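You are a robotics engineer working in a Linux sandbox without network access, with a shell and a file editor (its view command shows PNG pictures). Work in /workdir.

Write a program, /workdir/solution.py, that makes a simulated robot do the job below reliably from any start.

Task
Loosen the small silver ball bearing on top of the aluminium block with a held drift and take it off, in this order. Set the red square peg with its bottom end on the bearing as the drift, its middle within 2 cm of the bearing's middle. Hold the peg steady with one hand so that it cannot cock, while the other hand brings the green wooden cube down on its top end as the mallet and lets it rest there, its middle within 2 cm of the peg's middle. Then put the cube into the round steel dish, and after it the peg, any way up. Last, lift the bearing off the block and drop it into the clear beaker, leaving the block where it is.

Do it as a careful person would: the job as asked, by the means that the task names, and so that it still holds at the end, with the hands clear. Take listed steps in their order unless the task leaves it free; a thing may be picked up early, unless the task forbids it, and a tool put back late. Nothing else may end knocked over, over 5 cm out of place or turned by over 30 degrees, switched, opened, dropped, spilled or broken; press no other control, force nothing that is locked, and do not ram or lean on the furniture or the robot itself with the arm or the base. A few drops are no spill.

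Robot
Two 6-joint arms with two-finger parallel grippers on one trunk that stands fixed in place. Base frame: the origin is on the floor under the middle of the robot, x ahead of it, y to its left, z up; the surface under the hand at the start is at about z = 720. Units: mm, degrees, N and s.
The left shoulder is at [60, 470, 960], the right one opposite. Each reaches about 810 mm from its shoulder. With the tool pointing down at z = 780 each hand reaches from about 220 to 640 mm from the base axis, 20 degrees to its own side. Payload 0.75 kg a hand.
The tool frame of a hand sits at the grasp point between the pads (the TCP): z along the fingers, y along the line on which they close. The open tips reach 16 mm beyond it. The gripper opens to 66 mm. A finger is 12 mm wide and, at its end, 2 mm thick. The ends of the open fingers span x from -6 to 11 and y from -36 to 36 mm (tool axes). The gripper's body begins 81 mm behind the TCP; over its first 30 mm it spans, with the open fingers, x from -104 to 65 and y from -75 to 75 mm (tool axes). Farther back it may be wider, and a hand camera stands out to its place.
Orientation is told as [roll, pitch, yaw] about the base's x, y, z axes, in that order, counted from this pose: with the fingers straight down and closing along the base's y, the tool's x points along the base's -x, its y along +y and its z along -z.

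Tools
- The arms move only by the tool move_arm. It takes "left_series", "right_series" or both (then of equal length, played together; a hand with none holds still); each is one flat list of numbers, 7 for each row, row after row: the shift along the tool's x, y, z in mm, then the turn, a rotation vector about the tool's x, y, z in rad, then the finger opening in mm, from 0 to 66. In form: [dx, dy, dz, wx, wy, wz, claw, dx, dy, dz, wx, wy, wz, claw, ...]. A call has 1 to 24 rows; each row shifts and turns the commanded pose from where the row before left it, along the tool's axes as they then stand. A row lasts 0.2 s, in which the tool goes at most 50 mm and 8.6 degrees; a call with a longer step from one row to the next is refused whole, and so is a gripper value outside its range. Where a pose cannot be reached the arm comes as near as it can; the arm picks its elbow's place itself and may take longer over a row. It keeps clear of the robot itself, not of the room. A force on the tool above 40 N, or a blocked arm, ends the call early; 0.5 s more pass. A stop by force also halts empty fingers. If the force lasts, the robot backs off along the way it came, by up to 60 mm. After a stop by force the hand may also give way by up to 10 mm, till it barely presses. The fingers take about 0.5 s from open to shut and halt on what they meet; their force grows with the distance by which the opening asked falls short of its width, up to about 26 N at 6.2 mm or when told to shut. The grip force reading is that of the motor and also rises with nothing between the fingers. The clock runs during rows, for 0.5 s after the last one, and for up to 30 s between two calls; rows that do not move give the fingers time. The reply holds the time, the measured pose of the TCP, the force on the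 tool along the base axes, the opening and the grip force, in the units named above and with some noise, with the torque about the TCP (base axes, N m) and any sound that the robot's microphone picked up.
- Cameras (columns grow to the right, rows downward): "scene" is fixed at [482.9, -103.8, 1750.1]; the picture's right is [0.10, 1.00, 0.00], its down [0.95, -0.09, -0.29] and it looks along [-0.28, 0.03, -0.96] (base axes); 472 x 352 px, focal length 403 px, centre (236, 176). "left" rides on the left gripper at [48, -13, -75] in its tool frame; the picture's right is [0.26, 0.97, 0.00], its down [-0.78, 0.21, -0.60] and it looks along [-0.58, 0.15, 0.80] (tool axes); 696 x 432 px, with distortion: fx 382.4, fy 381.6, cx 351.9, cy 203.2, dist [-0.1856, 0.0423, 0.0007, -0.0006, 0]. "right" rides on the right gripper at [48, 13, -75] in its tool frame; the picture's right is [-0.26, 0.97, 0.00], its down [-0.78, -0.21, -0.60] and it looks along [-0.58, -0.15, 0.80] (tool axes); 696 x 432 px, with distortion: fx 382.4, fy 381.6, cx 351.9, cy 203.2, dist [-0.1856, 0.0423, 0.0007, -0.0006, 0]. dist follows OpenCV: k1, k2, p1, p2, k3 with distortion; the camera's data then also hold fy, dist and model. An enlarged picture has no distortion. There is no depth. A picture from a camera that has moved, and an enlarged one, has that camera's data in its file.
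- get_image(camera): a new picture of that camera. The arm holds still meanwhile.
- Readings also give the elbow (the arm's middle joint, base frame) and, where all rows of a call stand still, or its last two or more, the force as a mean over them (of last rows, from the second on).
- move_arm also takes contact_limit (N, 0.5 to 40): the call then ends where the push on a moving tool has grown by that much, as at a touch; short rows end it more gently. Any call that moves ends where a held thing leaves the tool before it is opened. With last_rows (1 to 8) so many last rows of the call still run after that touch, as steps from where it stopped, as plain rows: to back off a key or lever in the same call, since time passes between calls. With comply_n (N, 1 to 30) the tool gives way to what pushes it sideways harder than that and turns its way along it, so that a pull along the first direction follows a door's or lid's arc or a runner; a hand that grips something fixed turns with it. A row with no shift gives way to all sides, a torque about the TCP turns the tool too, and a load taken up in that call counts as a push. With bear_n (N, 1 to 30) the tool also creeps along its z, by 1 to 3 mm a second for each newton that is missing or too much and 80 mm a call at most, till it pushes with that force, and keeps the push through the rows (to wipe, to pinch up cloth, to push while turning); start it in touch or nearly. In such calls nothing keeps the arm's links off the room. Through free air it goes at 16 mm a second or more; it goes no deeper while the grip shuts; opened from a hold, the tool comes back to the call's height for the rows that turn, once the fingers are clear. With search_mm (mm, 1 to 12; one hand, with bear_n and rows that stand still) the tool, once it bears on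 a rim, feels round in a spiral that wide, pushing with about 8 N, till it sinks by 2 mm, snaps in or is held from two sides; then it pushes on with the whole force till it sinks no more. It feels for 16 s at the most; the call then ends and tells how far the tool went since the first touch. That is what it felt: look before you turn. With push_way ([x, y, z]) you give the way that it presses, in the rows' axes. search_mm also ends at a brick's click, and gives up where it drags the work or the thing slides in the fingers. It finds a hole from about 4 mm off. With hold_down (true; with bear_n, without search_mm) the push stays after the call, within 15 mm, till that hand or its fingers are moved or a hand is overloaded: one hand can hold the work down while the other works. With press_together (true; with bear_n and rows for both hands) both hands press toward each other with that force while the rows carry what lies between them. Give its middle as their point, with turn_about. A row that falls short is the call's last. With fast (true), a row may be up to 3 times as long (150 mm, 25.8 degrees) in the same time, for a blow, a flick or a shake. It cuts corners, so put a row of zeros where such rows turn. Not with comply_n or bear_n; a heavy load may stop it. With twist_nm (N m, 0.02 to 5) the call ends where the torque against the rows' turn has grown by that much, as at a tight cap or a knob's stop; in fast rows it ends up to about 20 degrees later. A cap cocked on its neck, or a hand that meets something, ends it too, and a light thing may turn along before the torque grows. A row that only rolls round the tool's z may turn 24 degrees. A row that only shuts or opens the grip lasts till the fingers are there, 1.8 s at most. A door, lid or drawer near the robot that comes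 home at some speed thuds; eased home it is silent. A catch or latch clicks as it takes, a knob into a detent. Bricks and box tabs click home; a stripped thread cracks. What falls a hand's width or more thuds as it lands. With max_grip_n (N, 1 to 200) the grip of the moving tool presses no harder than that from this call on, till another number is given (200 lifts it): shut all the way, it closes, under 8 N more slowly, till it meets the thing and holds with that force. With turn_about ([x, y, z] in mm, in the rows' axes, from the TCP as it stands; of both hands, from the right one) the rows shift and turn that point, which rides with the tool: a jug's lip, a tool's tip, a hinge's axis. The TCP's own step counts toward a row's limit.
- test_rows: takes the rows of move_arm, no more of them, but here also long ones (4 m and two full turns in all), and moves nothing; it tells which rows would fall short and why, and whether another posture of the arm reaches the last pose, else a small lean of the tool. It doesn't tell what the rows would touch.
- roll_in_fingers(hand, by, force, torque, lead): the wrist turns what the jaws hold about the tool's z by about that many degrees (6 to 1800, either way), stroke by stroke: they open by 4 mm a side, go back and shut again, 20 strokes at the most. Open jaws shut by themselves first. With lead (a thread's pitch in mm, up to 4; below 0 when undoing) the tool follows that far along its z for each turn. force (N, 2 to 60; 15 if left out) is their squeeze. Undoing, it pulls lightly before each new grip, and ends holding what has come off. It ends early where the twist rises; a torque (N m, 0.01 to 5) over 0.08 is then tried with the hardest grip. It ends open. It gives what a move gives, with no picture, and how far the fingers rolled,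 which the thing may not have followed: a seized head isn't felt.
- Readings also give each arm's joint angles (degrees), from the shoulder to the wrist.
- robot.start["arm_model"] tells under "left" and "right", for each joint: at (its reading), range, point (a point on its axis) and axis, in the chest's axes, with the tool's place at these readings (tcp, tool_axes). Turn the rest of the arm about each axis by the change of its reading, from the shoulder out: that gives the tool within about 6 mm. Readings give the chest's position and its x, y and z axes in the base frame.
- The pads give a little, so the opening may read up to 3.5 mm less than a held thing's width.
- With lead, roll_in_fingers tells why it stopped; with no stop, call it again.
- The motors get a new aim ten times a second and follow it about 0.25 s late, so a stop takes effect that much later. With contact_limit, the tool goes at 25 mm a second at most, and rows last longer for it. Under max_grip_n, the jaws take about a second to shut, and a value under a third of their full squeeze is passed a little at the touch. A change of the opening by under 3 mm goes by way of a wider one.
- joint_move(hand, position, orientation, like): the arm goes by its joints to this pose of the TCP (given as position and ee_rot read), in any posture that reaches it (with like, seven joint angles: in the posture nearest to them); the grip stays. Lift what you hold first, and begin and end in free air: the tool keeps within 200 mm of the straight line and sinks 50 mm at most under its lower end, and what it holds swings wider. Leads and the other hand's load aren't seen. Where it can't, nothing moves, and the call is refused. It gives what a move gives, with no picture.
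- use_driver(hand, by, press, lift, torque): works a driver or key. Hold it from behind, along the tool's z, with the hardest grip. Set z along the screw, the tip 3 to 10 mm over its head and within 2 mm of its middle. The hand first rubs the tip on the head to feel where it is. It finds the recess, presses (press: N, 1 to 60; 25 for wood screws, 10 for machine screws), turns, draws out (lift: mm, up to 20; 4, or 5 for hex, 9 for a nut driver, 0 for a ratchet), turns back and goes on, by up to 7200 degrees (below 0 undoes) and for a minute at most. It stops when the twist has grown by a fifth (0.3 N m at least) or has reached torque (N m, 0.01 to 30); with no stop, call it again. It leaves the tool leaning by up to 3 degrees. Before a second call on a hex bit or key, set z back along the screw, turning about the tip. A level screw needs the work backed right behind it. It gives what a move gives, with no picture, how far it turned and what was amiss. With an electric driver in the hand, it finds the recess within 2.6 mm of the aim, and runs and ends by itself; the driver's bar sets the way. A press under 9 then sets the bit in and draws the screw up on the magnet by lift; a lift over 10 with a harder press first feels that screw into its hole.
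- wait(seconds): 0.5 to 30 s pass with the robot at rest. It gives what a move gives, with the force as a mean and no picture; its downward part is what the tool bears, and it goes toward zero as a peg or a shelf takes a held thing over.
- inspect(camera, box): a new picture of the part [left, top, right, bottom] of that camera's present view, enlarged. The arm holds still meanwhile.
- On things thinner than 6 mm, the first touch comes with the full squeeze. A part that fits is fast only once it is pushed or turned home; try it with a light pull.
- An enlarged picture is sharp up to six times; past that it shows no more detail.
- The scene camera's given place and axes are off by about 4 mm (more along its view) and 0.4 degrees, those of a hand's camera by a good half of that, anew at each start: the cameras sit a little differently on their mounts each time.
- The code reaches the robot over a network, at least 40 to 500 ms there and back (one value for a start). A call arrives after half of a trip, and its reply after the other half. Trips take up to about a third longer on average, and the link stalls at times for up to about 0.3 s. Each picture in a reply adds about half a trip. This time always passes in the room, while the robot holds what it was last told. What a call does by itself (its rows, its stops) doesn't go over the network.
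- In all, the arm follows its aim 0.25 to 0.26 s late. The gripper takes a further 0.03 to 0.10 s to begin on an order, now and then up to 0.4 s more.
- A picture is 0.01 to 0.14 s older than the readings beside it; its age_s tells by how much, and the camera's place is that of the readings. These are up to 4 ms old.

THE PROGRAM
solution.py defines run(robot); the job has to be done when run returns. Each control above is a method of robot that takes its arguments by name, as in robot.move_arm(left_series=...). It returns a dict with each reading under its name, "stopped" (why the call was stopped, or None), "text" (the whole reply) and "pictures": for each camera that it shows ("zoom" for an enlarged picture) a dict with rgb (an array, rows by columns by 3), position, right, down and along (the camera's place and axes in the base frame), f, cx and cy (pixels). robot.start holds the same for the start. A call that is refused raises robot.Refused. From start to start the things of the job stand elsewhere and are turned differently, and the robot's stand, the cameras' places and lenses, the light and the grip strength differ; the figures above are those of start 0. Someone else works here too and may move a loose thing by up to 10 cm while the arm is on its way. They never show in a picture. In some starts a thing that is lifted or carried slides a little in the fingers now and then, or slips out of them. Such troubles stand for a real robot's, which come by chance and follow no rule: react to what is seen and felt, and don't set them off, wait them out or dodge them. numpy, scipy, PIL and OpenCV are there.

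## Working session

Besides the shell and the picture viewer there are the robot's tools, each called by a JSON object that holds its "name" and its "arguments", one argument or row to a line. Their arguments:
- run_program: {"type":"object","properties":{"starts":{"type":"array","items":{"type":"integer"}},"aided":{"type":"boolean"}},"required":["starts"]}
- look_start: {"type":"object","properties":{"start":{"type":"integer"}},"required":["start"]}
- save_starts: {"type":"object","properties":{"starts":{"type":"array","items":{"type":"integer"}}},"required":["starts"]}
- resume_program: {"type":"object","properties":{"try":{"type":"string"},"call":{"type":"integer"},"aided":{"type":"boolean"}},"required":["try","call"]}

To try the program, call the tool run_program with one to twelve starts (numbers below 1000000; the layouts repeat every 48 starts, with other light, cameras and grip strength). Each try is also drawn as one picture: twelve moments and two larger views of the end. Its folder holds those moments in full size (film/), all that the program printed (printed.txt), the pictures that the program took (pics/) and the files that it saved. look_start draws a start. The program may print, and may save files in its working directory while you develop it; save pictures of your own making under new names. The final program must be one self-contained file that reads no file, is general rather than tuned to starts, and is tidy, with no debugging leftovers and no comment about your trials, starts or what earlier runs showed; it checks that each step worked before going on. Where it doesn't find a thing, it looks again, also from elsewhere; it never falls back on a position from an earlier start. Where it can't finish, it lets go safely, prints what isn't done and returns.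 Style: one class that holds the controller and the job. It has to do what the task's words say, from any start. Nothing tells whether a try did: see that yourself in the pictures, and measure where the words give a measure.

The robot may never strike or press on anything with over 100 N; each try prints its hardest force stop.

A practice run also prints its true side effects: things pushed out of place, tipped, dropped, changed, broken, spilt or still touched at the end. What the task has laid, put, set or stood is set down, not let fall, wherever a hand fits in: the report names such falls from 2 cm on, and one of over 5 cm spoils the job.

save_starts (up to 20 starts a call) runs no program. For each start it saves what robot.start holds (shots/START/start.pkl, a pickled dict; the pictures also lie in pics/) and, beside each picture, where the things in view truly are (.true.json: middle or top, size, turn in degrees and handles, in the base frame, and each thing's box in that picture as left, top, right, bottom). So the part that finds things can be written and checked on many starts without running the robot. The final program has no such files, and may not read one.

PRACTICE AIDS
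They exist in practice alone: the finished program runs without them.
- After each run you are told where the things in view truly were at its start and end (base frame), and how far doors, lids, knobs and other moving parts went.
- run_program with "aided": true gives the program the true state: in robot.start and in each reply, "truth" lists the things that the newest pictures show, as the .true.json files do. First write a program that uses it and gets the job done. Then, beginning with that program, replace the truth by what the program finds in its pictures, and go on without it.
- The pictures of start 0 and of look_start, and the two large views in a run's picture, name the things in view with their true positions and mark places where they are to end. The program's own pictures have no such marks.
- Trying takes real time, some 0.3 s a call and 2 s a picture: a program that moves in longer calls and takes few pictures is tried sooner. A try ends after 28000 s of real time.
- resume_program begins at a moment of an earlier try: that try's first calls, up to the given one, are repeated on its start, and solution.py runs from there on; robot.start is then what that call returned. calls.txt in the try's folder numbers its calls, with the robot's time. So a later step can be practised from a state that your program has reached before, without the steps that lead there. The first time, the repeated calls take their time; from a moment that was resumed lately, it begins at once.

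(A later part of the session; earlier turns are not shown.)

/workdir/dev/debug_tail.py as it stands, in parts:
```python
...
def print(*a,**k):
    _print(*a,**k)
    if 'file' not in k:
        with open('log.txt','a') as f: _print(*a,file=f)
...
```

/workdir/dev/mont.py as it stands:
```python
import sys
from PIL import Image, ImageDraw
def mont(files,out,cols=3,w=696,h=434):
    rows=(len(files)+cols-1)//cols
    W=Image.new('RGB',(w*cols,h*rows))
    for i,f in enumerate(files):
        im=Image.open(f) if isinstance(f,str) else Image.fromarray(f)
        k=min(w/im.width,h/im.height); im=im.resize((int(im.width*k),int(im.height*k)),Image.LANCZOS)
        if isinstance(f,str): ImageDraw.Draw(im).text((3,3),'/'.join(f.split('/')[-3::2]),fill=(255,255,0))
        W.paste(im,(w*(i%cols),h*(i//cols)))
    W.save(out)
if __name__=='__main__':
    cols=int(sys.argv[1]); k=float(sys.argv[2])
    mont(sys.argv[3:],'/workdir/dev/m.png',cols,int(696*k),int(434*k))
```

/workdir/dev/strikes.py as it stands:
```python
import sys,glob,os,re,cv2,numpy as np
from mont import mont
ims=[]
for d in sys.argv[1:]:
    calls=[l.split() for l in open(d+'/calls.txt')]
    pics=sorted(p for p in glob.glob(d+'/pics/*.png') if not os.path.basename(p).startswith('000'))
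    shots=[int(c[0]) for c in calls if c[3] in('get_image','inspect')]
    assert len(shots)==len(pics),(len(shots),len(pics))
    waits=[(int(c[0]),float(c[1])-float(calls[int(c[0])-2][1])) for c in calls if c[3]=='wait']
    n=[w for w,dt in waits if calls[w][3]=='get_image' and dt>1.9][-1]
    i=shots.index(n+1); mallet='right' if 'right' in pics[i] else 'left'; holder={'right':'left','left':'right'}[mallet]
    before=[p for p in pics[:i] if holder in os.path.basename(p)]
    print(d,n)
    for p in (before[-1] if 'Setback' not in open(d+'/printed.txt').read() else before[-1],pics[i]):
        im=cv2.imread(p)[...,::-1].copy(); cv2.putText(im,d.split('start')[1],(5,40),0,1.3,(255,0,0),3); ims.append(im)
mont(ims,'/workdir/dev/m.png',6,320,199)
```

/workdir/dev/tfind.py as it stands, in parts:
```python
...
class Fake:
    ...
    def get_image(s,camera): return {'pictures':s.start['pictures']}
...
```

{"name": "run_program", "arguments": {
  "starts": [28817,28818,28819,28820,28821,28822,28823,28824,28825,28826,28827,28828]
}}

```text
start 28817: the program ran to its end; ended at 380 s after 203 calls; force stops 0; side effects: none; picture: runs/037_start28817/film.png
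truly, at the start (base frame, mm): square peg middle [385.0, 41.0, 757.0], turned 140.0 degrees; ball bearing middle [470.0, -50.0, 769.0], turned -90.0 degrees; wooden cube middle [508.0, -263.0, 740.0], turned 17.0 degrees; steel parts dish middle [292.0, -213.0, 741.0], turned -102.0 degrees; lab beaker middle [368.0, 159.0, 767.0], turned 7.0 degrees; aluminium block middle [470.0, -50.0, 743.0], turned -90.0 degrees
truly, at the end (base frame, mm): square peg middle [317.0, -223.0, 771.0], turned -120.0 degrees; ball bearing middle [363.0, 165.0, 727.0], turned -85.0 degrees; wooden cube middle [273.0, -198.0, 754.0], turned 60.0 degrees; steel parts dish middle [292.0, -213.0, 741.0], turned -102.0 degrees; lab beaker middle [368.0, 159.0, 767.0], turned 7.0 degrees; log book middle [508.0, 810.0, 1060.0], turned -88.0 degrees; computer tower middle [510.0, 812.0, 888.0], turned -90.0 degrees; video lead middle [666.0, 457.0, 755.0]
The job is done.

start 28818: the program ran to its end; ended at 485 s after 203 calls; force stops 0; side effects: none; picture: runs/037_start28818/film.png
truly, at the start (base frame, mm): square peg middle [568.0, 122.0, 757.0], turned -109.0 degrees; ball bearing middle [470.0, -50.0, 769.0], turned -90.0 degrees; wooden cube middle [533.0, -204.0, 740.0], turned 105.0 degrees; steel parts dish middle [330.0, -150.0, 741.0], turned 80.0 degrees; lab beaker middle [342.0, 158.0, 767.0], turned -16.0 degrees; aluminium block middle [470.0, -50.0, 743.0], turned -90.0 degrees
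truly, at the end (base frame, mm): square peg middle [309.0, -137.0, 771.0], turned 150.0 degrees; ball bearing middle [343.0, 160.0, 727.0], turned -90.0 degrees; wooden cube middle [351.0, -162.0, 754.0], turned 60.0 degrees; steel parts dish middle [330.0, -150.0, 741.0], turned 80.0 degrees; lab beaker middle [342.0, 158.0, 767.0], turned -16.0 degrees; log book middle [508.0, 810.0, 1060.0], turned -88.0 degrees; computer tower middle [510.0, 812.0, 888.0], turned -90.0 degrees; video lead middle [666.0, 457.0, 755.0]
The job is done.

start 28819: the program ran to its end; ended at 393 s after 197 calls; force stops 0; side effects: none; picture: runs/037_start28819/film.png
truly, at the start (base frame, mm): square peg middle [474.0, 14.0, 757.0], turned 105.0 degrees; ball bearing middle [420.0, -100.0, 769.0], turned -90.0 degrees; wooden cube middle [418.0, -362.0, 740.0], turned 119.0 degrees; steel parts dish middle [329.0, -225.0, 741.0], turned -91.0 degrees; lab beaker middle [268.0, -61.0, 767.0], turned -77.0 degrees; aluminium block middle [420.0, -100.0, 743.0], turned -90.0 degrees
truly, at the end (base frame, mm): square peg middle [353.0, -237.0, 771.0], turned 60.0 degrees; ball bearing middle [270.0, -61.0, 727.0], turned -85.0 degrees; wooden cube middle [310.0, -213.0, 754.0], turned 150.0 degrees; steel parts dish middle [329.0, -225.0, 741.0], turned -91.0 degrees; lab beaker middle [268.0, -61.0, 767.0], turned -77.0 degrees; log book middle [458.0, 760.0, 1060.0], turned -88.0 degrees; computer tower middle [460.0, 762.0, 888.0], turned -90.0 degrees; video lead middle [616.0, 407.0, 755.0]
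The job is done.

start 28820: the program ran to its end; ended at 449 s after 209 calls; force stops 0; side effects: none; picture: runs/037_start28820/film.png
truly, at the start (base frame, mm): square peg middle [549.0, 251.0, 757.0], turned 152.0 degrees; ball bearing middle [470.0, 0.0, 769.0], turned -90.0 degrees; wooden cube middle [467.0, -219.0, 740.0], turned -29.0 degrees; steel parts dish middle [304.0, -139.0, 741.0], turned 4.0 degrees; lab beaker middle [279.0, 71.0, 767.0], turned -137.0 degrees; aluminium block middle [470.0, 0.0, 743.0], turned -90.0 degrees
truly, at the end (base frame, mm): square peg middle [319.0, -161.0, 771.0], turned -60.0 degrees; ball bearing middle [270.0, 77.0, 727.0], turned -86.0 degrees; wooden cube middle [292.0, -117.0, 754.0], turned 120.0 degrees; steel parts dish middle [304.0, -139.0, 741.0], turned 5.0 degrees; lab beaker middle [279.0, 71.0, 767.0], turned -137.0 degrees; log book middle [508.0, 860.0, 1060.0], turned -88.0 degrees; video lead middle [666.0, 507.0, 755.0]
The job is done.

start 28821: the program ran to its end; ended at 387 s after 212 calls; force stops 0; side effects: none; picture: runs/037_start28821/film.png
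truly, at the start (base frame, mm): square peg middle [596.0, 75.0, 757.0], turned 101.0 degrees; ball bearing middle [470.0, -50.0, 769.0], turned -90.0 degrees; wooden cube middle [483.0, -171.0, 740.0], turned 143.0 degrees; steel parts dish middle [316.0, -286.0, 741.0], turned 94.0 degrees; lab beaker middle [410.0, 224.0, 767.0], turned 180.0 degrees; log book middle [505.0, 810.0, 1060.0], turned -89.0 degrees; computer tower middle [508.0, 812.0, 888.0], turned -91.0 degrees; aluminium block middle [470.0, -50.0, 743.0], turned -90.0 degrees
truly, at the end (base frame, mm): square peg middle [338.0, -299.0, 771.0], turned 149.0 degrees; ball bearing middle [407.0, 225.0, 727.0], turned -85.0 degrees; wooden cube middle [293.0, -274.0, 754.0], turned -121.0 degrees; steel parts dish middle [316.0, -286.0, 741.0], turned 94.0 degrees; lab beaker middle [410.0, 224.0, 767.0], turned 180.0 degrees; log book middle [505.0, 810.0, 1060.0], turned -89.0 degrees; computer tower middle [508.0, 812.0, 888.0], turned -91.0 degrees; video lead middle [665.0, 459.0, 755.0]
The job is done.

start 28822: the program ran to its end; ended at 556 s after 229 calls; force stops 0; side effects: none; picture: runs/037_start28822/film.png
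truly, at the start (base frame, mm): square peg middle [404.0, 127.0, 757.0], turned 116.0 degrees; ball bearing middle [420.0, -50.0, 769.0], turned -90.0 degrees; wooden cube middle [452.0, -279.0, 740.0], turned -31.0 degrees; steel parts dish middle [270.0, -334.0, 741.0], turned -38.0 degrees; lab beaker middle [312.0, 100.0, 767.0], turned 105.0 degrees; aluminium block middle [420.0, -50.0, 743.0], turned -90.0 degrees
truly, at the end (base frame, mm): square peg middle [294.0, -348.0, 771.0], turned -120.0 degrees; ball bearing middle [312.0, 105.0, 727.0], turned -89.0 degrees; wooden cube middle [250.0, -320.0, 754.0], turned 60.0 degrees; steel parts dish middle [270.0, -334.0, 741.0], turned -38.0 degrees; lab beaker middle [312.0, 100.0, 767.0], turned 105.0 degrees; log book middle [458.0, 810.0, 1060.0], turned -88.0 degrees; video lead middle [616.0, 457.0, 755.0]; computer tower middle [460.0, 812.0, 888.0], turned -90.0 degrees
The cube has slid to the fingertips; taking it anew.
The job is done.

start 28823: the program ran to its end; ended at 402 s after 205 calls; force stops 0; side effects: none; picture: runs/037_start28823/film.png
truly, at the start (base frame, mm): square peg middle [323.0, -30.0, 757.0], turned 44.0 degrees; ball bearing middle [370.0, -100.0, 769.0], turned -90.0 degrees; wooden cube middle [498.0, -216.0, 740.0], turned -64.0 degrees; steel parts dish middle [278.0, -241.0, 741.0], turned 12.0 degrees; lab beaker middle [252.0, 149.0, 767.0], turned -122.0 degrees; aluminium block middle [370.0, -100.0, 743.0], turned -90.0 degrees; keyboard middle [650.0, 140.0, 733.0], turned -87.0 degrees; computer mouse middle [670.0, -190.0, 739.0], turned -98.0 degrees
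truly, at the end (base frame, mm): square peg middle [292.0, -262.0, 771.0], turned 30.0 degrees; ball bearing middle [264.0, 143.0, 727.0], turned -169.0 degrees; wooden cube middle [267.0, -218.0, 754.0], turned 29.0 degrees; steel parts dish middle [278.0, -241.0, 741.0], turned 12.0 degrees; lab beaker middle [252.0, 149.0, 767.0], turned -122.0 degrees; log book middle [408.0, 760.0, 1060.0], turned -88.0 degrees; computer tower middle [410.0, 762.0, 888.0], turned -90.0 degrees; video lead middle [566.0, 407.0, 755.0]
The job is done.

start 28824: the program ran to its end; ended at 382 s after 196 calls; force stops 0; side effects: none; picture: runs/037_start28824/film.png
truly, at the start (base frame, mm): square peg middle [460.0, 97.0, 757.0], turned -83.0 degrees; ball bearing middle [420.0, -50.0, 769.0], turned -90.0 degrees; wooden cube middle [524.0, -292.0, 740.0], turned -180.0 degrees; steel parts dish middle [346.0, -194.0, 741.0], turned -82.0 degrees; lab beaker middle [267.0, 110.0, 767.0], turned -95.0 degrees; aluminium block middle [420.0, -50.0, 743.0], turned -90.0 degrees
truly, at the end (base frame, mm): square peg middle [346.0, -220.0, 771.0], turned -91.0 degrees; ball bearing middle [270.0, 104.0, 727.0], turned -118.0 degrees; wooden cube middle [346.0, -171.0, 754.0], turned 180.0 degrees; steel parts dish middle [346.0, -194.0, 741.0], turned -82.0 degrees; lab beaker middle [267.0, 110.0, 767.0], turned -95.0 degrees; log book middle [458.0, 810.0, 1060.0], turned -88.0 degrees; video lead middle [616.0, 458.0, 755.0]; computer tower middle [460.0, 812.0, 888.0], turned -90.0 degrees
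The job is done.

start 28825: the program ran to its end; ended at 403 s after 210 calls; force stops 0; side effects: none; picture: runs/037_start28825/film.png
truly, at the start (base frame, mm): square peg middle [321.0, 18.0, 757.0], turned 100.0 degrees; ball bearing middle [420.0, -50.0, 769.0], turned -90.0 degrees; wooden cube middle [501.0, -342.0, 740.0], turned -169.0 degrees; steel parts dish middle [303.0, -142.0, 741.0], turned -85.0 degrees; lab beaker middle [236.0, 191.0, 767.0], turned -177.0 degrees; aluminium block middle [420.0, -50.0, 743.0], turned -90.0 degrees
truly, at the end (base frame, mm): square peg middle [276.0, -142.0, 771.0], turned 179.0 degrees; ball bearing middle [244.0, 174.0, 735.0], turned -150.0 degrees; wooden cube middle [329.0, -139.0, 754.0], turned 180.0 degrees; steel parts dish middle [303.0, -142.0, 741.0], turned -85.0 degrees; lab beaker middle [236.0, 191.0, 767.0], turned -177.0 degrees; log book middle [458.0, 810.0, 1060.0], turned -88.0 degrees; video lead middle [616.0, 457.0, 755.0]; computer tower middle [460.0, 812.0, 888.0], turned -90.0 degrees
Setback: the cube has been moved.
The job is done.

start 28826: the program ran to its end; ended at 438 s after 210 calls; force stops 0; side effects: none; picture: runs/037_start28826/film.png
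truly, at the start (base frame, mm): square peg middle [497.0, 205.0, 757.0], turned -98.0 degrees; ball bearing middle [470.0, -50.0, 769.0], turned -90.0 degrees; wooden cube middle [509.0, -308.0, 740.0], turned 82.0 degrees; steel parts dish middle [362.0, -255.0, 741.0], turned -103.0 degrees; lab beaker middle [426.0, 106.0, 767.0], turned 75.0 degrees; aluminium block middle [470.0, -50.0, 743.0], turned -90.0 degrees
truly, at the end (base frame, mm): square peg middle [349.0, -231.0, 771.0], turned 29.0 degrees; ball bearing middle [420.0, 115.0, 727.0], turned -90.0 degrees; wooden cube middle [373.0, -277.0, 754.0], turned 30.0 degrees; steel parts dish middle [362.0, -255.0, 741.0], turned -103.0 degrees; lab beaker middle [426.0, 106.0, 767.0], turned 75.0 degrees; log book middle [508.0, 810.0, 1060.0], turned -88.0 degrees; computer tower middle [510.0, 812.0, 888.0], turned -90.0 degrees; video lead middle [666.0, 458.0, 755.0]
The job is done.

start 28827: the program ran to its end; ended at 417 s after 201 calls; force stops 0; side effects: none; picture: runs/037_start28827/film.png
truly, at the start (base frame, mm): square peg middle [548.0, 49.0, 757.0], turned -133.0 degrees; ball bearing middle [420.0, -100.0, 769.0], turned -90.0 degrees; wooden cube middle [459.0, -356.0, 740.0], turned -135.0 degrees; steel parts dish middle [312.0, -237.0, 741.0], turned -11.0 degrees; lab beaker middle [330.0, 49.0, 767.0], turned -133.0 degrees; aluminium block middle [420.0, -100.0, 743.0], turned -90.0 degrees
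truly, at the end (base frame, mm): square peg middle [291.0, -224.0, 771.0], turned -121.0 degrees; ball bearing middle [330.0, 48.0, 727.0], turned -86.0 degrees; wooden cube middle [334.0, -246.0, 754.0], turned -30.0 degrees; steel parts dish middle [312.0, -237.0, 741.0], turned -11.0 degrees; lab beaker middle [330.0, 49.0, 767.0], turned -133.0 degrees; log book middle [458.0, 760.0, 1060.0], turned -88.0 degrees; computer tower middle [460.0, 762.0, 888.0], turned -90.0 degrees; video lead middle [616.0, 407.0, 755.0]
The job is done.

start 28828: the program ran to its end; ended at 480 s after 220 calls; force stops 0; side effects: none; picture: runs/037_start28828/film.png
truly, at the start (base frame, mm): square peg middle [468.0, 187.0, 757.0], turned 141.0 degrees; ball bearing middle [420.0, -50.0, 769.0], turned -90.0 degrees; wooden cube middle [450.0, -317.0, 740.0], turned -134.0 degrees; steel parts dish middle [312.0, -238.0, 741.0], turned 103.0 degrees; lab beaker middle [331.0, 196.0, 767.0], turned 48.0 degrees; aluminium block middle [420.0, -50.0, 743.0], turned -90.0 degrees; keyboard middle [700.0, 190.0, 733.0], turned -87.0 degrees; video lead middle [616.0, 457.0, 755.0]
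truly, at the end (base frame, mm): square peg middle [337.0, -253.0, 771.0], turned -119.0 degrees; wooden cube middle [294.0, -228.0, 754.0], turned -30.0 degrees; steel parts dish middle [312.0, -238.0, 741.0], turned 103.0 degrees; lab beaker middle [331.0, 196.0, 767.0], turned 48.0 degrees; log book middle [458.0, 810.0, 1060.0], turned -88.0 degrees; computer tower middle [460.0, 812.0, 888.0], turned -90.0 degrees; video lead middle [616.0, 457.0, 755.0]
The job is done.
```

```bash
cd /workdir && python3 dev/strikes.py runs/037_* | tr '\n' ';'; cp dev/m.png dev/m0.png; F=""; for s in 037_start28828 037_start28825 029_start24015; do F="$F $(ls runs/$s/pics/*zoom.png | tail -1)"; done; python3 dev/mont.py 3 0.7 $F
```

```text
runs/037_start28817 95;runs/037_start28818 94;runs/037_start28819 89;runs/037_start28820 95;runs/037_start28821 96;runs/037_start28822 120;runs/037_start28823 95;runs/037_start28824 91;runs/037_start28825 104;runs/037_start28826 99;runs/037_start28827 93;runs/037_start28828 105;
```

View /workdir/dev/m0.png

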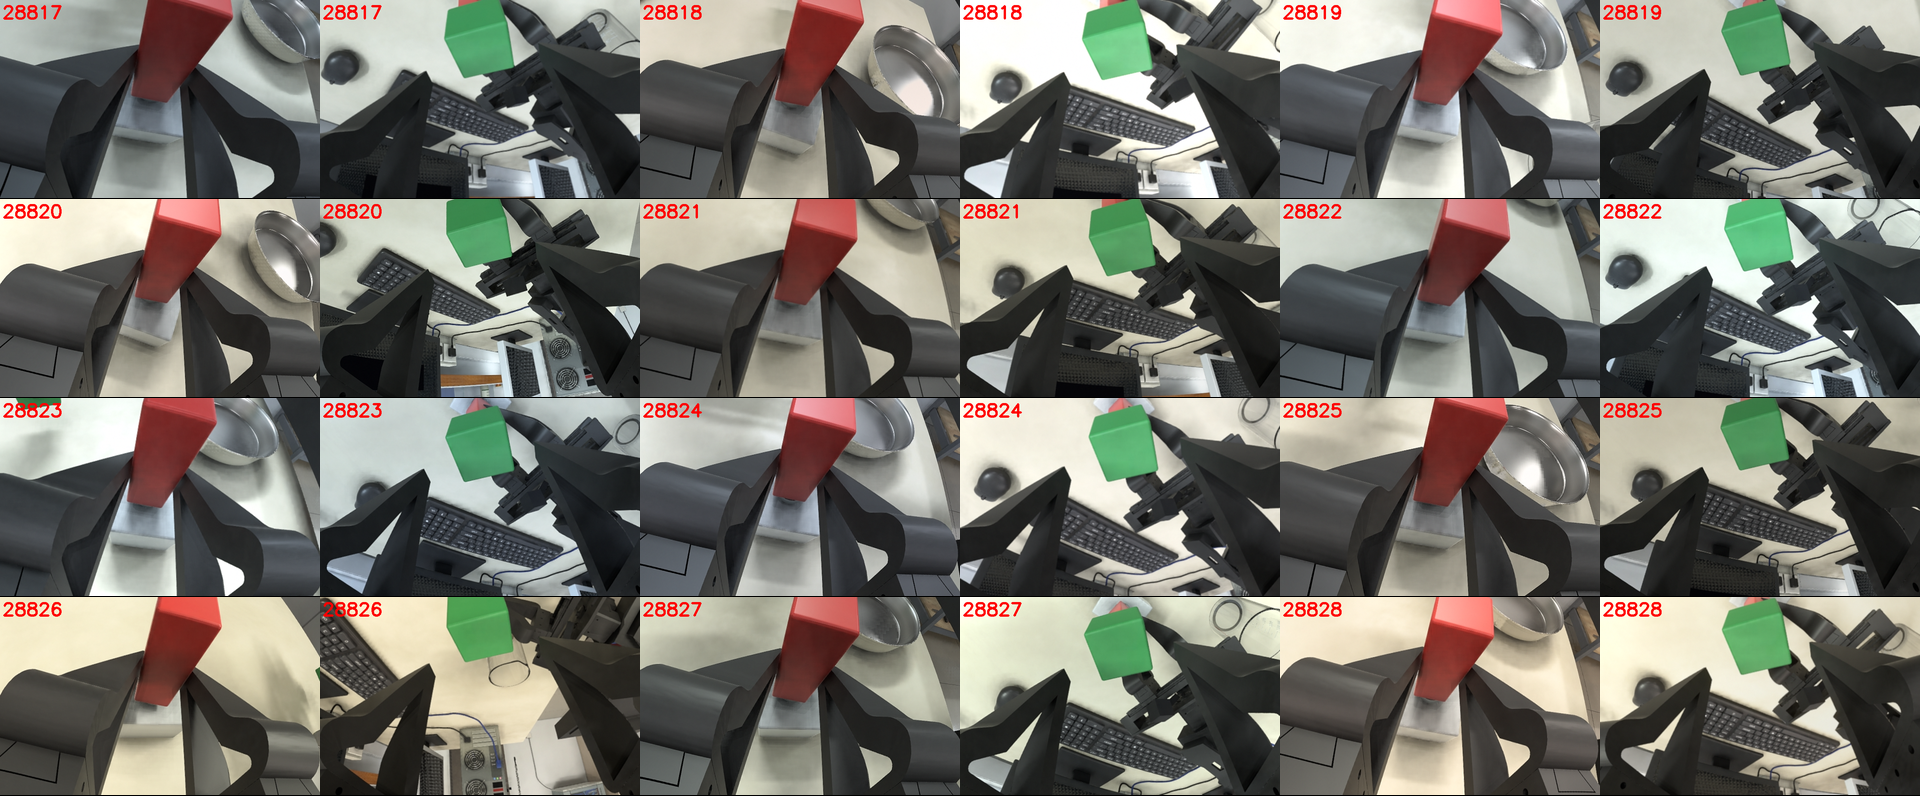

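View /workdir/dev/m.png

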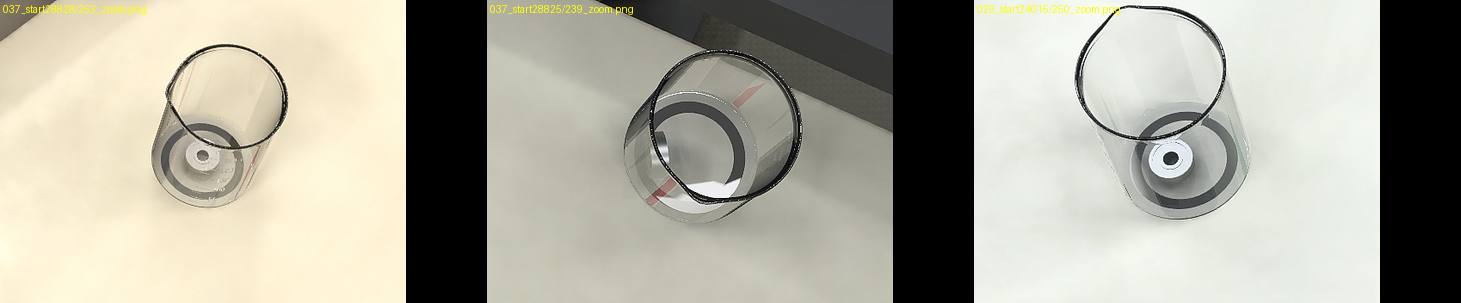

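```bash
cd /workdir && cat > dev/probe_state.py <<'EOF'
def run(robot):
    t = {}
    for c in ('scene', 'left', 'right'):
        r = robot.get_image(camera=c)
        t.update({x['name'].split()[-1]: x for x in r.get('truth', [])})
    for n in ('bearing', 'peg', 'cube'):
        print(n, *(t[n][k] for k in ('centre', 'tilt', 'foot_top_z')) if n in t else '?', end='; ')
    print('widths', r['left_gripper_width'], r['right_gripper_width'])
EOF
cp dev/probe_state.py solution.py
```

```text
(no output)
```

{"name": "resume_program", "arguments": {
  "try": "037_start28817",
  "call": 95,
  "aided": true
}}

```text
start 28817: the program crashed; ended at 169 s after 3 calls; force stops 0; side effects: peg small is still touched; picture: runs/038_start28817/film.png
truly, at the start (base frame, mm): square peg middle [385.0, 41.0, 757.0], turned 140.0 degrees; ball bearing middle [470.0, -50.0, 769.0], turned -90.0 degrees; wooden cube middle [508.0, -263.0, 740.0], turned 17.0 degrees; steel parts dish middle [292.0, -213.0, 741.0], turned -102.0 degrees; lab beaker middle [368.0, 159.0, 767.0], turned 7.0 degrees; aluminium block middle [470.0, -50.0, 743.0], turned -90.0 degrees
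truly, at the end (base frame, mm): square peg middle [473.0, -50.0, 810.0], turned -180.0 degrees; ball bearing middle [472.0, -49.0, 769.0], turned -90.0 degrees; wooden cube middle [474.0, -46.0, 868.0], turned -30.0 degrees; steel parts dish middle [292.0, -213.0, 741.0], turned -102.0 degrees; lab beaker middle [368.0, 159.0, 767.0], turned 7.0 degrees; aluminium block middle [470.0, -50.0, 743.0], turned -90.0 degrees; computer mouse middle [770.0, -140.0, 739.0], turned -98.0 degrees; keyboard middle [750.0, 190.0, 733.0], turned -87.0 degrees
bearing [472.0, -49.0, 769.0] 0 [766.0, 773.0]; peg [473.0, -50.0, 810.0] 0 [773.0, 848.0]; cube [474.0, -46.0, 868.0] 0 [848.0, 888.0]; Traceback (most recent call last):
  File "<frozen runpy>", line 203, in _run_module_as_main
  File "<frozen runpy>", line 88, in _run_code
  File "solution.py", line 8, in run
    print('widths', r['left_gripper_width'], r['right_gripper_width'])
                    ~^^^^^^^^^^^^^^^^^^^^^^
KeyError: 'left_gripper_width'
```

{"name": "resume_program", "arguments": {
  "try": "037_start28818",
  "call": 94,
  "aided": true
}}

```text
start 28818: the program crashed; ended at 211 s after 3 calls; force stops 0; side effects: peg small is still touched; picture: runs/039_start28818/film.png
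truly, at the start (base frame, mm): square peg middle [568.0, 122.0, 757.0], turned -109.0 degrees; ball bearing middle [470.0, -50.0, 769.0], turned -90.0 degrees; wooden cube middle [533.0, -204.0, 740.0], turned 105.0 degrees; steel parts dish middle [330.0, -150.0, 741.0], turned 80.0 degrees; lab beaker middle [342.0, 158.0, 767.0], turned -16.0 degrees; aluminium block middle [470.0, -50.0, 743.0], turned -90.0 degrees
truly, at the end (base frame, mm): square peg middle [470.0, -51.0, 811.0], turned -170.0 degrees; ball bearing middle [471.0, -51.0, 770.0], turned -90.0 degrees; wooden cube middle [470.0, -49.0, 868.0], turned 139.0 degrees; steel parts dish middle [330.0, -150.0, 741.0], turned 80.0 degrees; lab beaker middle [342.0, 158.0, 767.0], turned -16.0 degrees; aluminium block middle [470.0, -50.0, 743.0], turned -90.0 degrees; computer mouse middle [770.0, -140.0, 739.0], turned -98.0 degrees; keyboard middle [750.0, 190.0, 733.0], turned -87.0 degrees
bearing [471.0, -51.0, 770.0] 1 [766.0, 773.0]; peg [470.0, -51.0, 811.0] 1 [773.0, 848.0]; cube [470.0, -49.0, 868.0] 1 [848.0, 888.0]; Traceback (most recent call last):
  File "<frozen runpy>", line 203, in _run_module_as_main
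  File "<frozen runpy>", line 88, in _run_code
  File "solution.py", line 8, in run
    print('widths', r['left_gripper_width'], r['right_gripper_width'])
                    ~^^^^^^^^^^^^^^^^^^^^^^
KeyError: 'left_gripper_width'
```

{"name": "resume_program", "arguments": {
  "try": "037_start28819",
  "call": 89,
  "aided": true
}}

```text
start 28819: the program crashed; ended at 163 s after 3 calls; force stops 0; side effects: peg small is still touched; picture: runs/040_start28819/film.png
truly, at the start (base frame, mm): square peg middle [474.0, 14.0, 757.0], turned 105.0 degrees; ball bearing middle [420.0, -100.0, 769.0], turned -90.0 degrees; wooden cube middle [418.0, -362.0, 740.0], turned 119.0 degrees; steel parts dish middle [329.0, -225.0, 741.0], turned -91.0 degrees; lab beaker middle [268.0, -61.0, 767.0], turned -77.0 degrees; aluminium block middle [420.0, -100.0, 743.0], turned -90.0 degrees
truly, at the end (base frame, mm): square peg middle [420.0, -97.0, 810.0], turned 91.0 degrees; ball bearing middle [422.0, -97.0, 769.0], turned -90.0 degrees; wooden cube middle [422.0, -95.0, 868.0], turned 60.0 degrees; steel parts dish middle [329.0, -225.0, 741.0], turned -91.0 degrees; lab beaker middle [268.0, -61.0, 767.0], turned -77.0 degrees; aluminium block middle [420.0, -100.0, 743.0], turned -90.0 degrees; computer mouse middle [720.0, -190.0, 739.0], turned -98.0 degrees; keyboard middle [700.0, 140.0, 733.0], turned -87.0 degrees
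bearing [422.0, -97.0, 769.0] 0 [766.0, 773.0]; peg [420.0, -97.0, 810.0] 0 [773.0, 848.0]; cube [422.0, -95.0, 868.0] 0 [848.0, 888.0]; Traceback (most recent call last):
  File "<frozen runpy>", line 203, in _run_module_as_main
  File "<frozen runpy>", line 88, in _run_code
  File "solution.py", line 8, in run
    print('widths', r['left_gripper_width'], r['right_gripper_width'])
                    ~^^^^^^^^^^^^^^^^^^^^^^
KeyError: 'left_gripper_width'
```

{"name": "resume_program", "arguments": {
  "try": "037_start28820",
  "call": 95,
  "aided": true
}}

```text
start 28820: the program crashed; ended at 197 s after 3 calls; force stops 0; side effects: peg small is still touched; picture: runs/041_start28820/film.png
truly, at the start (base frame, mm): square peg middle [549.0, 251.0, 757.0], turned 152.0 degrees; ball bearing middle [470.0, 0.0, 769.0], turned -90.0 degrees; wooden cube middle [467.0, -219.0, 740.0], turned -29.0 degrees; steel parts dish middle [304.0, -139.0, 741.0], turned 4.0 degrees; lab beaker middle [279.0, 71.0, 767.0], turned -137.0 degrees; aluminium block middle [470.0, 0.0, 743.0], turned -90.0 degrees
truly, at the end (base frame, mm): square peg middle [471.0, -1.0, 811.0], turned 10.0 degrees; ball bearing middle [472.0, -1.0, 770.0], turned -90.0 degrees; wooden cube middle [470.0, -2.0, 868.0], turned 70.0 degrees; steel parts dish middle [304.0, -139.0, 741.0], turned 4.0 degrees; lab beaker middle [279.0, 71.0, 767.0], turned -137.0 degrees; aluminium block middle [470.0, 0.0, 743.0], turned -90.0 degrees; computer mouse middle [770.0, -90.0, 739.0], turned -98.0 degrees; keyboard middle [750.0, 240.0, 733.0], turned -87.0 degrees
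bearing [472.0, -1.0, 770.0] 1 [766.0, 773.0]; peg [471.0, -1.0, 811.0] 1 [773.0, 848.0]; cube [470.0, -2.0, 868.0] 1 [848.0, 889.0]; Traceback (most recent call last):
  File "<frozen runpy>", line 203, in _run_module_as_main
  File "<frozen runpy>", line 88, in _run_code
  File "solution.py", line 8, in run
    print('widths', r['left_gripper_width'], r['right_gripper_width'])
                    ~^^^^^^^^^^^^^^^^^^^^^^
KeyError: 'left_gripper_width'
```

{"name": "resume_program", "arguments": {
  "try": "037_start28821",
  "call": 96,
  "aided": true
}}

```text
start 28821: the program crashed; ended at 172 s after 3 calls; force stops 0; side effects: peg small is still touched; picture: runs/042_start28821/film.png
truly, at the start (base frame, mm): square peg middle [596.0, 75.0, 757.0], turned 101.0 degrees; ball bearing middle [470.0, -50.0, 769.0], turned -90.0 degrees; wooden cube middle [483.0, -171.0, 740.0], turned 143.0 degrees; steel parts dish middle [316.0, -286.0, 741.0], turned 94.0 degrees; lab beaker middle [410.0, 224.0, 767.0], turned 180.0 degrees; log book middle [505.0, 810.0, 1060.0], turned -89.0 degrees; computer tower middle [508.0, 812.0, 888.0], turned -91.0 degrees; aluminium block middle [470.0, -50.0, 743.0], turned -90.0 degrees
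truly, at the end (base frame, mm): square peg middle [474.0, -52.0, 811.0], turned 90.0 degrees; ball bearing middle [473.0, -52.0, 770.0], turned -90.0 degrees; wooden cube middle [473.0, -51.0, 868.0], turned 139.0 degrees; steel parts dish middle [316.0, -286.0, 741.0], turned 94.0 degrees; lab beaker middle [410.0, 224.0, 767.0], turned 180.0 degrees; aluminium block middle [470.0, -50.0, 743.0], turned -90.0 degrees; computer mouse middle [770.0, -140.0, 739.0], turned -98.0 degrees; keyboard middle [750.0, 190.0, 733.0], turned -87.0 degrees
bearing [473.0, -52.0, 770.0] 1 [766.0, 773.0]; peg [474.0, -52.0, 811.0] 1 [773.0, 848.0]; cube [473.0, -51.0, 868.0] 1 [848.0, 888.0]; Traceback (most recent call last):
  File "<frozen runpy>", line 203, in _run_module_as_main
  File "<frozen runpy>", line 88, in _run_code
  File "solution.py", line 8, in run
    print('widths', r['left_gripper_width'], r['right_gripper_width'])
                    ~^^^^^^^^^^^^^^^^^^^^^^
KeyError: 'left_gripper_width'
```

{"name": "resume_program", "arguments": {
  "try": "037_start28822",
  "call": 120,
  "aided": true
}}

```text
start 28822: the program crashed; ended at 264 s after 3 calls; force stops 0; side effects: peg small is still touched; picture: runs/043_start28822/film.png
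truly, at the start (base frame, mm): square peg middle [404.0, 127.0, 757.0], turned 116.0 degrees; ball bearing middle [420.0, -50.0, 769.0], turned -90.0 degrees; wooden cube middle [452.0, -279.0, 740.0], turned -31.0 degrees; steel parts dish middle [270.0, -334.0, 741.0], turned -38.0 degrees; lab beaker middle [312.0, 100.0, 767.0], turned 105.0 degrees; aluminium block middle [420.0, -50.0, 743.0], turned -90.0 degrees
truly, at the end (base frame, mm): square peg middle [421.0, -50.0, 810.0], turned 180.0 degrees; ball bearing middle [423.0, -52.0, 770.0], turned -90.0 degrees; wooden cube middle [422.0, -48.0, 868.0], turned -27.0 degrees; steel parts dish middle [270.0, -334.0, 741.0], turned -38.0 degrees; lab beaker middle [312.0, 100.0, 767.0], turned 105.0 degrees; aluminium block middle [420.0, -50.0, 743.0], turned -90.0 degrees; computer mouse middle [720.0, -140.0, 739.0], turned -98.0 degrees; keyboard middle [700.0, 190.0, 733.0], turned -87.0 degrees
bearing [423.0, -52.0, 770.0] 1 [766.0, 773.0]; peg [421.0, -50.0, 810.0] 1 [773.0, 848.0]; cube [422.0, -48.0, 868.0] 1 [848.0, 888.0]; Traceback (most recent call last):
  File "<frozen runpy>", line 203, in _run_module_as_main
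  File "<frozen runpy>", line 88, in _run_code
  File "solution.py", line 8, in run
    print('widths', r['left_gripper_width'], r['right_gripper_width'])
                    ~^^^^^^^^^^^^^^^^^^^^^^
KeyError: 'left_gripper_width'
```

{"name": "resume_program", "arguments": {
  "try": "037_start28823",
  "call": 95,
  "aided": true
}}

```text
start 28823: the program crashed; ended at 170 s after 3 calls; force stops 0; side effects: peg small is still touched; picture: runs/044_start28823/film.png
truly, at the start (base frame, mm): square peg middle [323.0, -30.0, 757.0], turned 44.0 degrees; ball bearing middle [370.0, -100.0, 769.0], turned -90.0 degrees; wooden cube middle [498.0, -216.0, 740.0], turned -64.0 degrees; steel parts dish middle [278.0, -241.0, 741.0], turned 12.0 degrees; lab beaker middle [252.0, 149.0, 767.0], turned -122.0 degrees; aluminium block middle [370.0, -100.0, 743.0], turned -90.0 degrees; keyboard middle [650.0, 140.0, 733.0], turned -87.0 degrees; computer mouse middle [670.0, -190.0, 739.0], turned -98.0 degrees
truly, at the end (base frame, mm): square peg middle [373.0, -97.0, 811.0], turned -2.0 degrees; ball bearing middle [371.0, -100.0, 770.0], turned -90.0 degrees; wooden cube middle [373.0, -97.0, 868.0], turned -41.0 degrees; steel parts dish middle [278.0, -241.0, 741.0], turned 12.0 degrees; lab beaker middle [252.0, 149.0, 767.0], turned -122.0 degrees; aluminium block middle [370.0, -100.0, 743.0], turned -90.0 degrees; computer mouse middle [670.0, -190.0, 739.0], turned -98.0 degrees; keyboard middle [650.0, 140.0, 733.0], turned -87.0 degrees
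bearing [371.0, -100.0, 770.0] 1 [766.0, 773.0]; peg [373.0, -97.0, 811.0] 2 [773.0, 849.0]; cube [373.0, -97.0, 868.0] 2 [848.0, 889.0]; Traceback (most recent call last):
  File "<frozen runpy>", line 203, in _run_module_as_main
  File "<frozen runpy>", line 88, in _run_code
  File "solution.py", line 8, in run
    print('widths', r['left_gripper_width'], r['right_gripper_width'])
                    ~^^^^^^^^^^^^^^^^^^^^^^
KeyError: 'left_gripper_width'
```

{"name": "resume_program", "arguments": {
  "try": "037_start28824",
  "call": 91,
  "aided": true
}}

```text
start 28824: the program crashed; ended at 167 s after 3 calls; force stops 0; side effects: peg small is still touched; picture: runs/045_start28824/film.png
truly, at the start (base frame, mm): square peg middle [460.0, 97.0, 757.0], turned -83.0 degrees; ball bearing middle [420.0, -50.0, 769.0], turned -90.0 degrees; wooden cube middle [524.0, -292.0, 740.0], turned -180.0 degrees; steel parts dish middle [346.0, -194.0, 741.0], turned -82.0 degrees; lab beaker middle [267.0, 110.0, 767.0], turned -95.0 degrees; aluminium block middle [420.0, -50.0, 743.0], turned -90.0 degrees
truly, at the end (base frame, mm): square peg middle [423.0, -50.0, 811.0], turned -90.0 degrees; ball bearing middle [422.0, -49.0, 770.0], turned -90.0 degrees; wooden cube middle [422.0, -51.0, 868.0], turned 149.0 degrees; steel parts dish middle [346.0, -194.0, 741.0], turned -82.0 degrees; lab beaker middle [267.0, 110.0, 767.0], turned -95.0 degrees; aluminium block middle [420.0, -50.0, 743.0], turned -90.0 degrees; computer mouse middle [720.0, -140.0, 739.0], turned -98.0 degrees; keyboard middle [700.0, 190.0, 733.0], turned -87.0 degrees
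bearing [422.0, -49.0, 770.0] 1 [766.0, 773.0]; peg [423.0, -50.0, 811.0] 1 [773.0, 848.0]; cube [422.0, -51.0, 868.0] 1 [848.0, 888.0]; Traceback (most recent call last):
  File "<frozen runpy>", line 203, in _run_module_as_main
  File "<frozen runpy>", line 88, in _run_code
  File "solution.py", line 8, in run
    print('widths', r['left_gripper_width'], r['right_gripper_width'])
                    ~^^^^^^^^^^^^^^^^^^^^^^
KeyError: 'left_gripper_width'
```

{"name": "resume_program", "arguments": {
  "try": "037_start28825",
  "call": 104,
  "aided": true
}}

```text
start 28825: the program crashed; ended at 179 s after 3 calls; force stops 0; side effects: peg small is still touched; picture: runs/046_start28825/film.png
truly, at the start (base frame, mm): square peg middle [321.0, 18.0, 757.0], turned 100.0 degrees; ball bearing middle [420.0, -50.0, 769.0], turned -90.0 degrees; wooden cube middle [501.0, -342.0, 740.0], turned -169.0 degrees; steel parts dish middle [303.0, -142.0, 741.0], turned -85.0 degrees; lab beaker middle [236.0, 191.0, 767.0], turned -177.0 degrees; aluminium block middle [420.0, -50.0, 743.0], turned -90.0 degrees
truly, at the end (base frame, mm): square peg middle [422.0, -48.0, 811.0], turned 91.0 degrees; ball bearing middle [422.0, -50.0, 770.0], turned -90.0 degrees; wooden cube middle [422.0, -46.0, 868.0], turned -131.0 degrees; steel parts dish middle [303.0, -142.0, 741.0], turned -85.0 degrees; lab beaker middle [236.0, 191.0, 767.0], turned -177.0 degrees; aluminium block middle [420.0, -50.0, 743.0], turned -90.0 degrees; computer mouse middle [720.0, -140.0, 739.0], turned -98.0 degrees; keyboard middle [700.0, 190.0, 733.0], turned -87.0 degrees
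bearing [422.0, -50.0, 770.0] 1 [766.0, 773.0]; peg [422.0, -48.0, 811.0] 1 [773.0, 848.0]; cube [422.0, -46.0, 868.0] 1 [848.0, 888.0]; Traceback (most recent call last):
  File "<frozen runpy>", line 203, in _run_module_as_main
  File "<frozen runpy>", line 88, in _run_code
  File "solution.py", line 8, in run
    print('widths', r['left_gripper_width'], r['right_gripper_width'])
                    ~^^^^^^^^^^^^^^^^^^^^^^
KeyError: 'left_gripper_width'
```

{"name": "resume_program", "arguments": {
  "try": "037_start28826",
  "call": 99,
  "aided": true
}}

```text
start 28826: the program crashed; ended at 196 s after 3 calls; force stops 0; side effects: peg small is still touched; picture: runs/047_start28826/film.png
truly, at the start (base frame, mm): square peg middle [497.0, 205.0, 757.0], turned -98.0 degrees; ball bearing middle [470.0, -50.0, 769.0], turned -90.0 degrees; wooden cube middle [509.0, -308.0, 740.0], turned 82.0 degrees; steel parts dish middle [362.0, -255.0, 741.0], turned -103.0 degrees; lab beaker middle [426.0, 106.0, 767.0], turned 75.0 degrees; aluminium block middle [470.0, -50.0, 743.0], turned -90.0 degrees
truly, at the end (base frame, mm): square peg middle [469.0, -50.0, 811.0], turned -10.0 degrees; ball bearing middle [470.0, -51.0, 770.0], turned -90.0 degrees; wooden cube middle [468.0, -50.0, 868.0], turned 100.0 degrees; steel parts dish middle [362.0, -255.0, 741.0], turned -103.0 degrees; lab beaker middle [426.0, 106.0, 767.0], turned 75.0 degrees; aluminium block middle [470.0, -50.0, 743.0], turned -90.0 degrees; keyboard middle [750.0, 190.0, 733.0], turned -87.0 degrees
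bearing [470.0, -51.0, 770.0] 1 [766.0, 773.0]; peg [469.0, -50.0, 811.0] 1 [773.0, 848.0]; cube [468.0, -50.0, 868.0] 1 [848.0, 888.0]; Traceback (most recent call last):
  File "<frozen runpy>", line 203, in _run_module_as_main
  File "<frozen runpy>", line 88, in _run_code
  File "solution.py", line 8, in run
    print('widths', r['left_gripper_width'], r['right_gripper_width'])
                    ~^^^^^^^^^^^^^^^^^^^^^^
KeyError: 'left_gripper_width'
```

{"name": "resume_program", "arguments": {
  "try": "037_start28827",
  "call": 93,
  "aided": true
}}

```text
start 28827: the program crashed; ended at 176 s after 3 calls; force stops 0; side effects: peg small is still touched; picture: runs/048_start28827/film.png
truly, at the start (base frame, mm): square peg middle [548.0, 49.0, 757.0], turned -133.0 degrees; ball bearing middle [420.0, -100.0, 769.0], turned -90.0 degrees; wooden cube middle [459.0, -356.0, 740.0], turned -135.0 degrees; steel parts dish middle [312.0, -237.0, 741.0], turned -11.0 degrees; lab beaker middle [330.0, 49.0, 767.0], turned -133.0 degrees; aluminium block middle [420.0, -100.0, 743.0], turned -90.0 degrees
truly, at the end (base frame, mm): square peg middle [424.0, -99.0, 810.0], turned 171.0 degrees; ball bearing middle [422.0, -100.0, 769.0], turned -90.0 degrees; wooden cube middle [425.0, -98.0, 868.0], turned -130.0 degrees; steel parts dish middle [312.0, -237.0, 741.0], turned -11.0 degrees; lab beaker middle [330.0, 49.0, 767.0], turned -133.0 degrees; aluminium block middle [420.0, -100.0, 743.0], turned -90.0 degrees; computer mouse middle [720.0, -190.0, 739.0], turned -98.0 degrees; keyboard middle [700.0, 140.0, 733.0], turned -87.0 degrees
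bearing [422.0, -100.0, 769.0] 0 [766.0, 773.0]; peg [424.0, -99.0, 810.0] 1 [773.0, 848.0]; cube [425.0, -98.0, 868.0] 1 [848.0, 888.0]; Traceback (most recent call last):
  File "<frozen runpy>", line 203, in _run_module_as_main
  File "<frozen runpy>", line 88, in _run_code
  File "solution.py", line 8, in run
    print('widths', r['left_gripper_width'], r['right_gripper_width'])
                    ~^^^^^^^^^^^^^^^^^^^^^^
KeyError: 'left_gripper_width'
```

{"name": "resume_program", "arguments": {
  "try": "037_start28828",
  "call": 105,
  "aided": true
}}

```text
start 28828: the program crashed; ended at 210 s after 3 calls; force stops 0; side effects: peg small is still touched; picture: runs/049_start28828/film.png
truly, at the start (base frame, mm): square peg middle [468.0, 187.0, 757.0], turned 141.0 degrees; ball bearing middle [420.0, -50.0, 769.0], turned -90.0 degrees; wooden cube middle [450.0, -317.0, 740.0], turned -134.0 degrees; steel parts dish middle [312.0, -238.0, 741.0], turned 103.0 degrees; lab beaker middle [331.0, 196.0, 767.0], turned 48.0 degrees; aluminium block middle [420.0, -50.0, 743.0], turned -90.0 degrees; keyboard middle [700.0, 190.0, 733.0], turned -87.0 degrees; video lead middle [616.0, 457.0, 755.0]
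truly, at the end (base frame, mm): square peg middle [422.0, -53.0, 811.0], turned -180.0 degrees; ball bearing middle [421.0, -51.0, 770.0], turned -90.0 degrees; wooden cube middle [423.0, -51.0, 868.0], turned -130.0 degrees; steel parts dish middle [312.0, -238.0, 741.0], turned 103.0 degrees; lab beaker middle [331.0, 196.0, 767.0], turned 48.0 degrees; aluminium block middle [420.0, -50.0, 743.0], turned -90.0 degrees; computer mouse middle [720.0, -140.0, 739.0], turned -98.0 degrees; keyboard middle [700.0, 190.0, 733.0], turned -87.0 degrees
bearing [421.0, -51.0, 770.0] 1 [766.0, 773.0]; peg [422.0, -53.0, 811.0] 1 [773.0, 848.0]; cube [423.0, -51.0, 868.0] 1 [848.0, 888.0]; Traceback (most recent call last):
  File "<frozen runpy>", line 203, in _run_module_as_main
  File "<frozen runpy>", line 88, in _run_code
  File "solution.py", line 8, in run
    print('widths', r['left_gripper_width'], r['right_gripper_width'])
                    ~^^^^^^^^^^^^^^^^^^^^^^
KeyError: 'left_gripper_width'
```

```bash
cd /workdir && cp job.py solution.py && cmp solution.py runs/037_start28817/solution.py && echo restored
```

```text
restored
```

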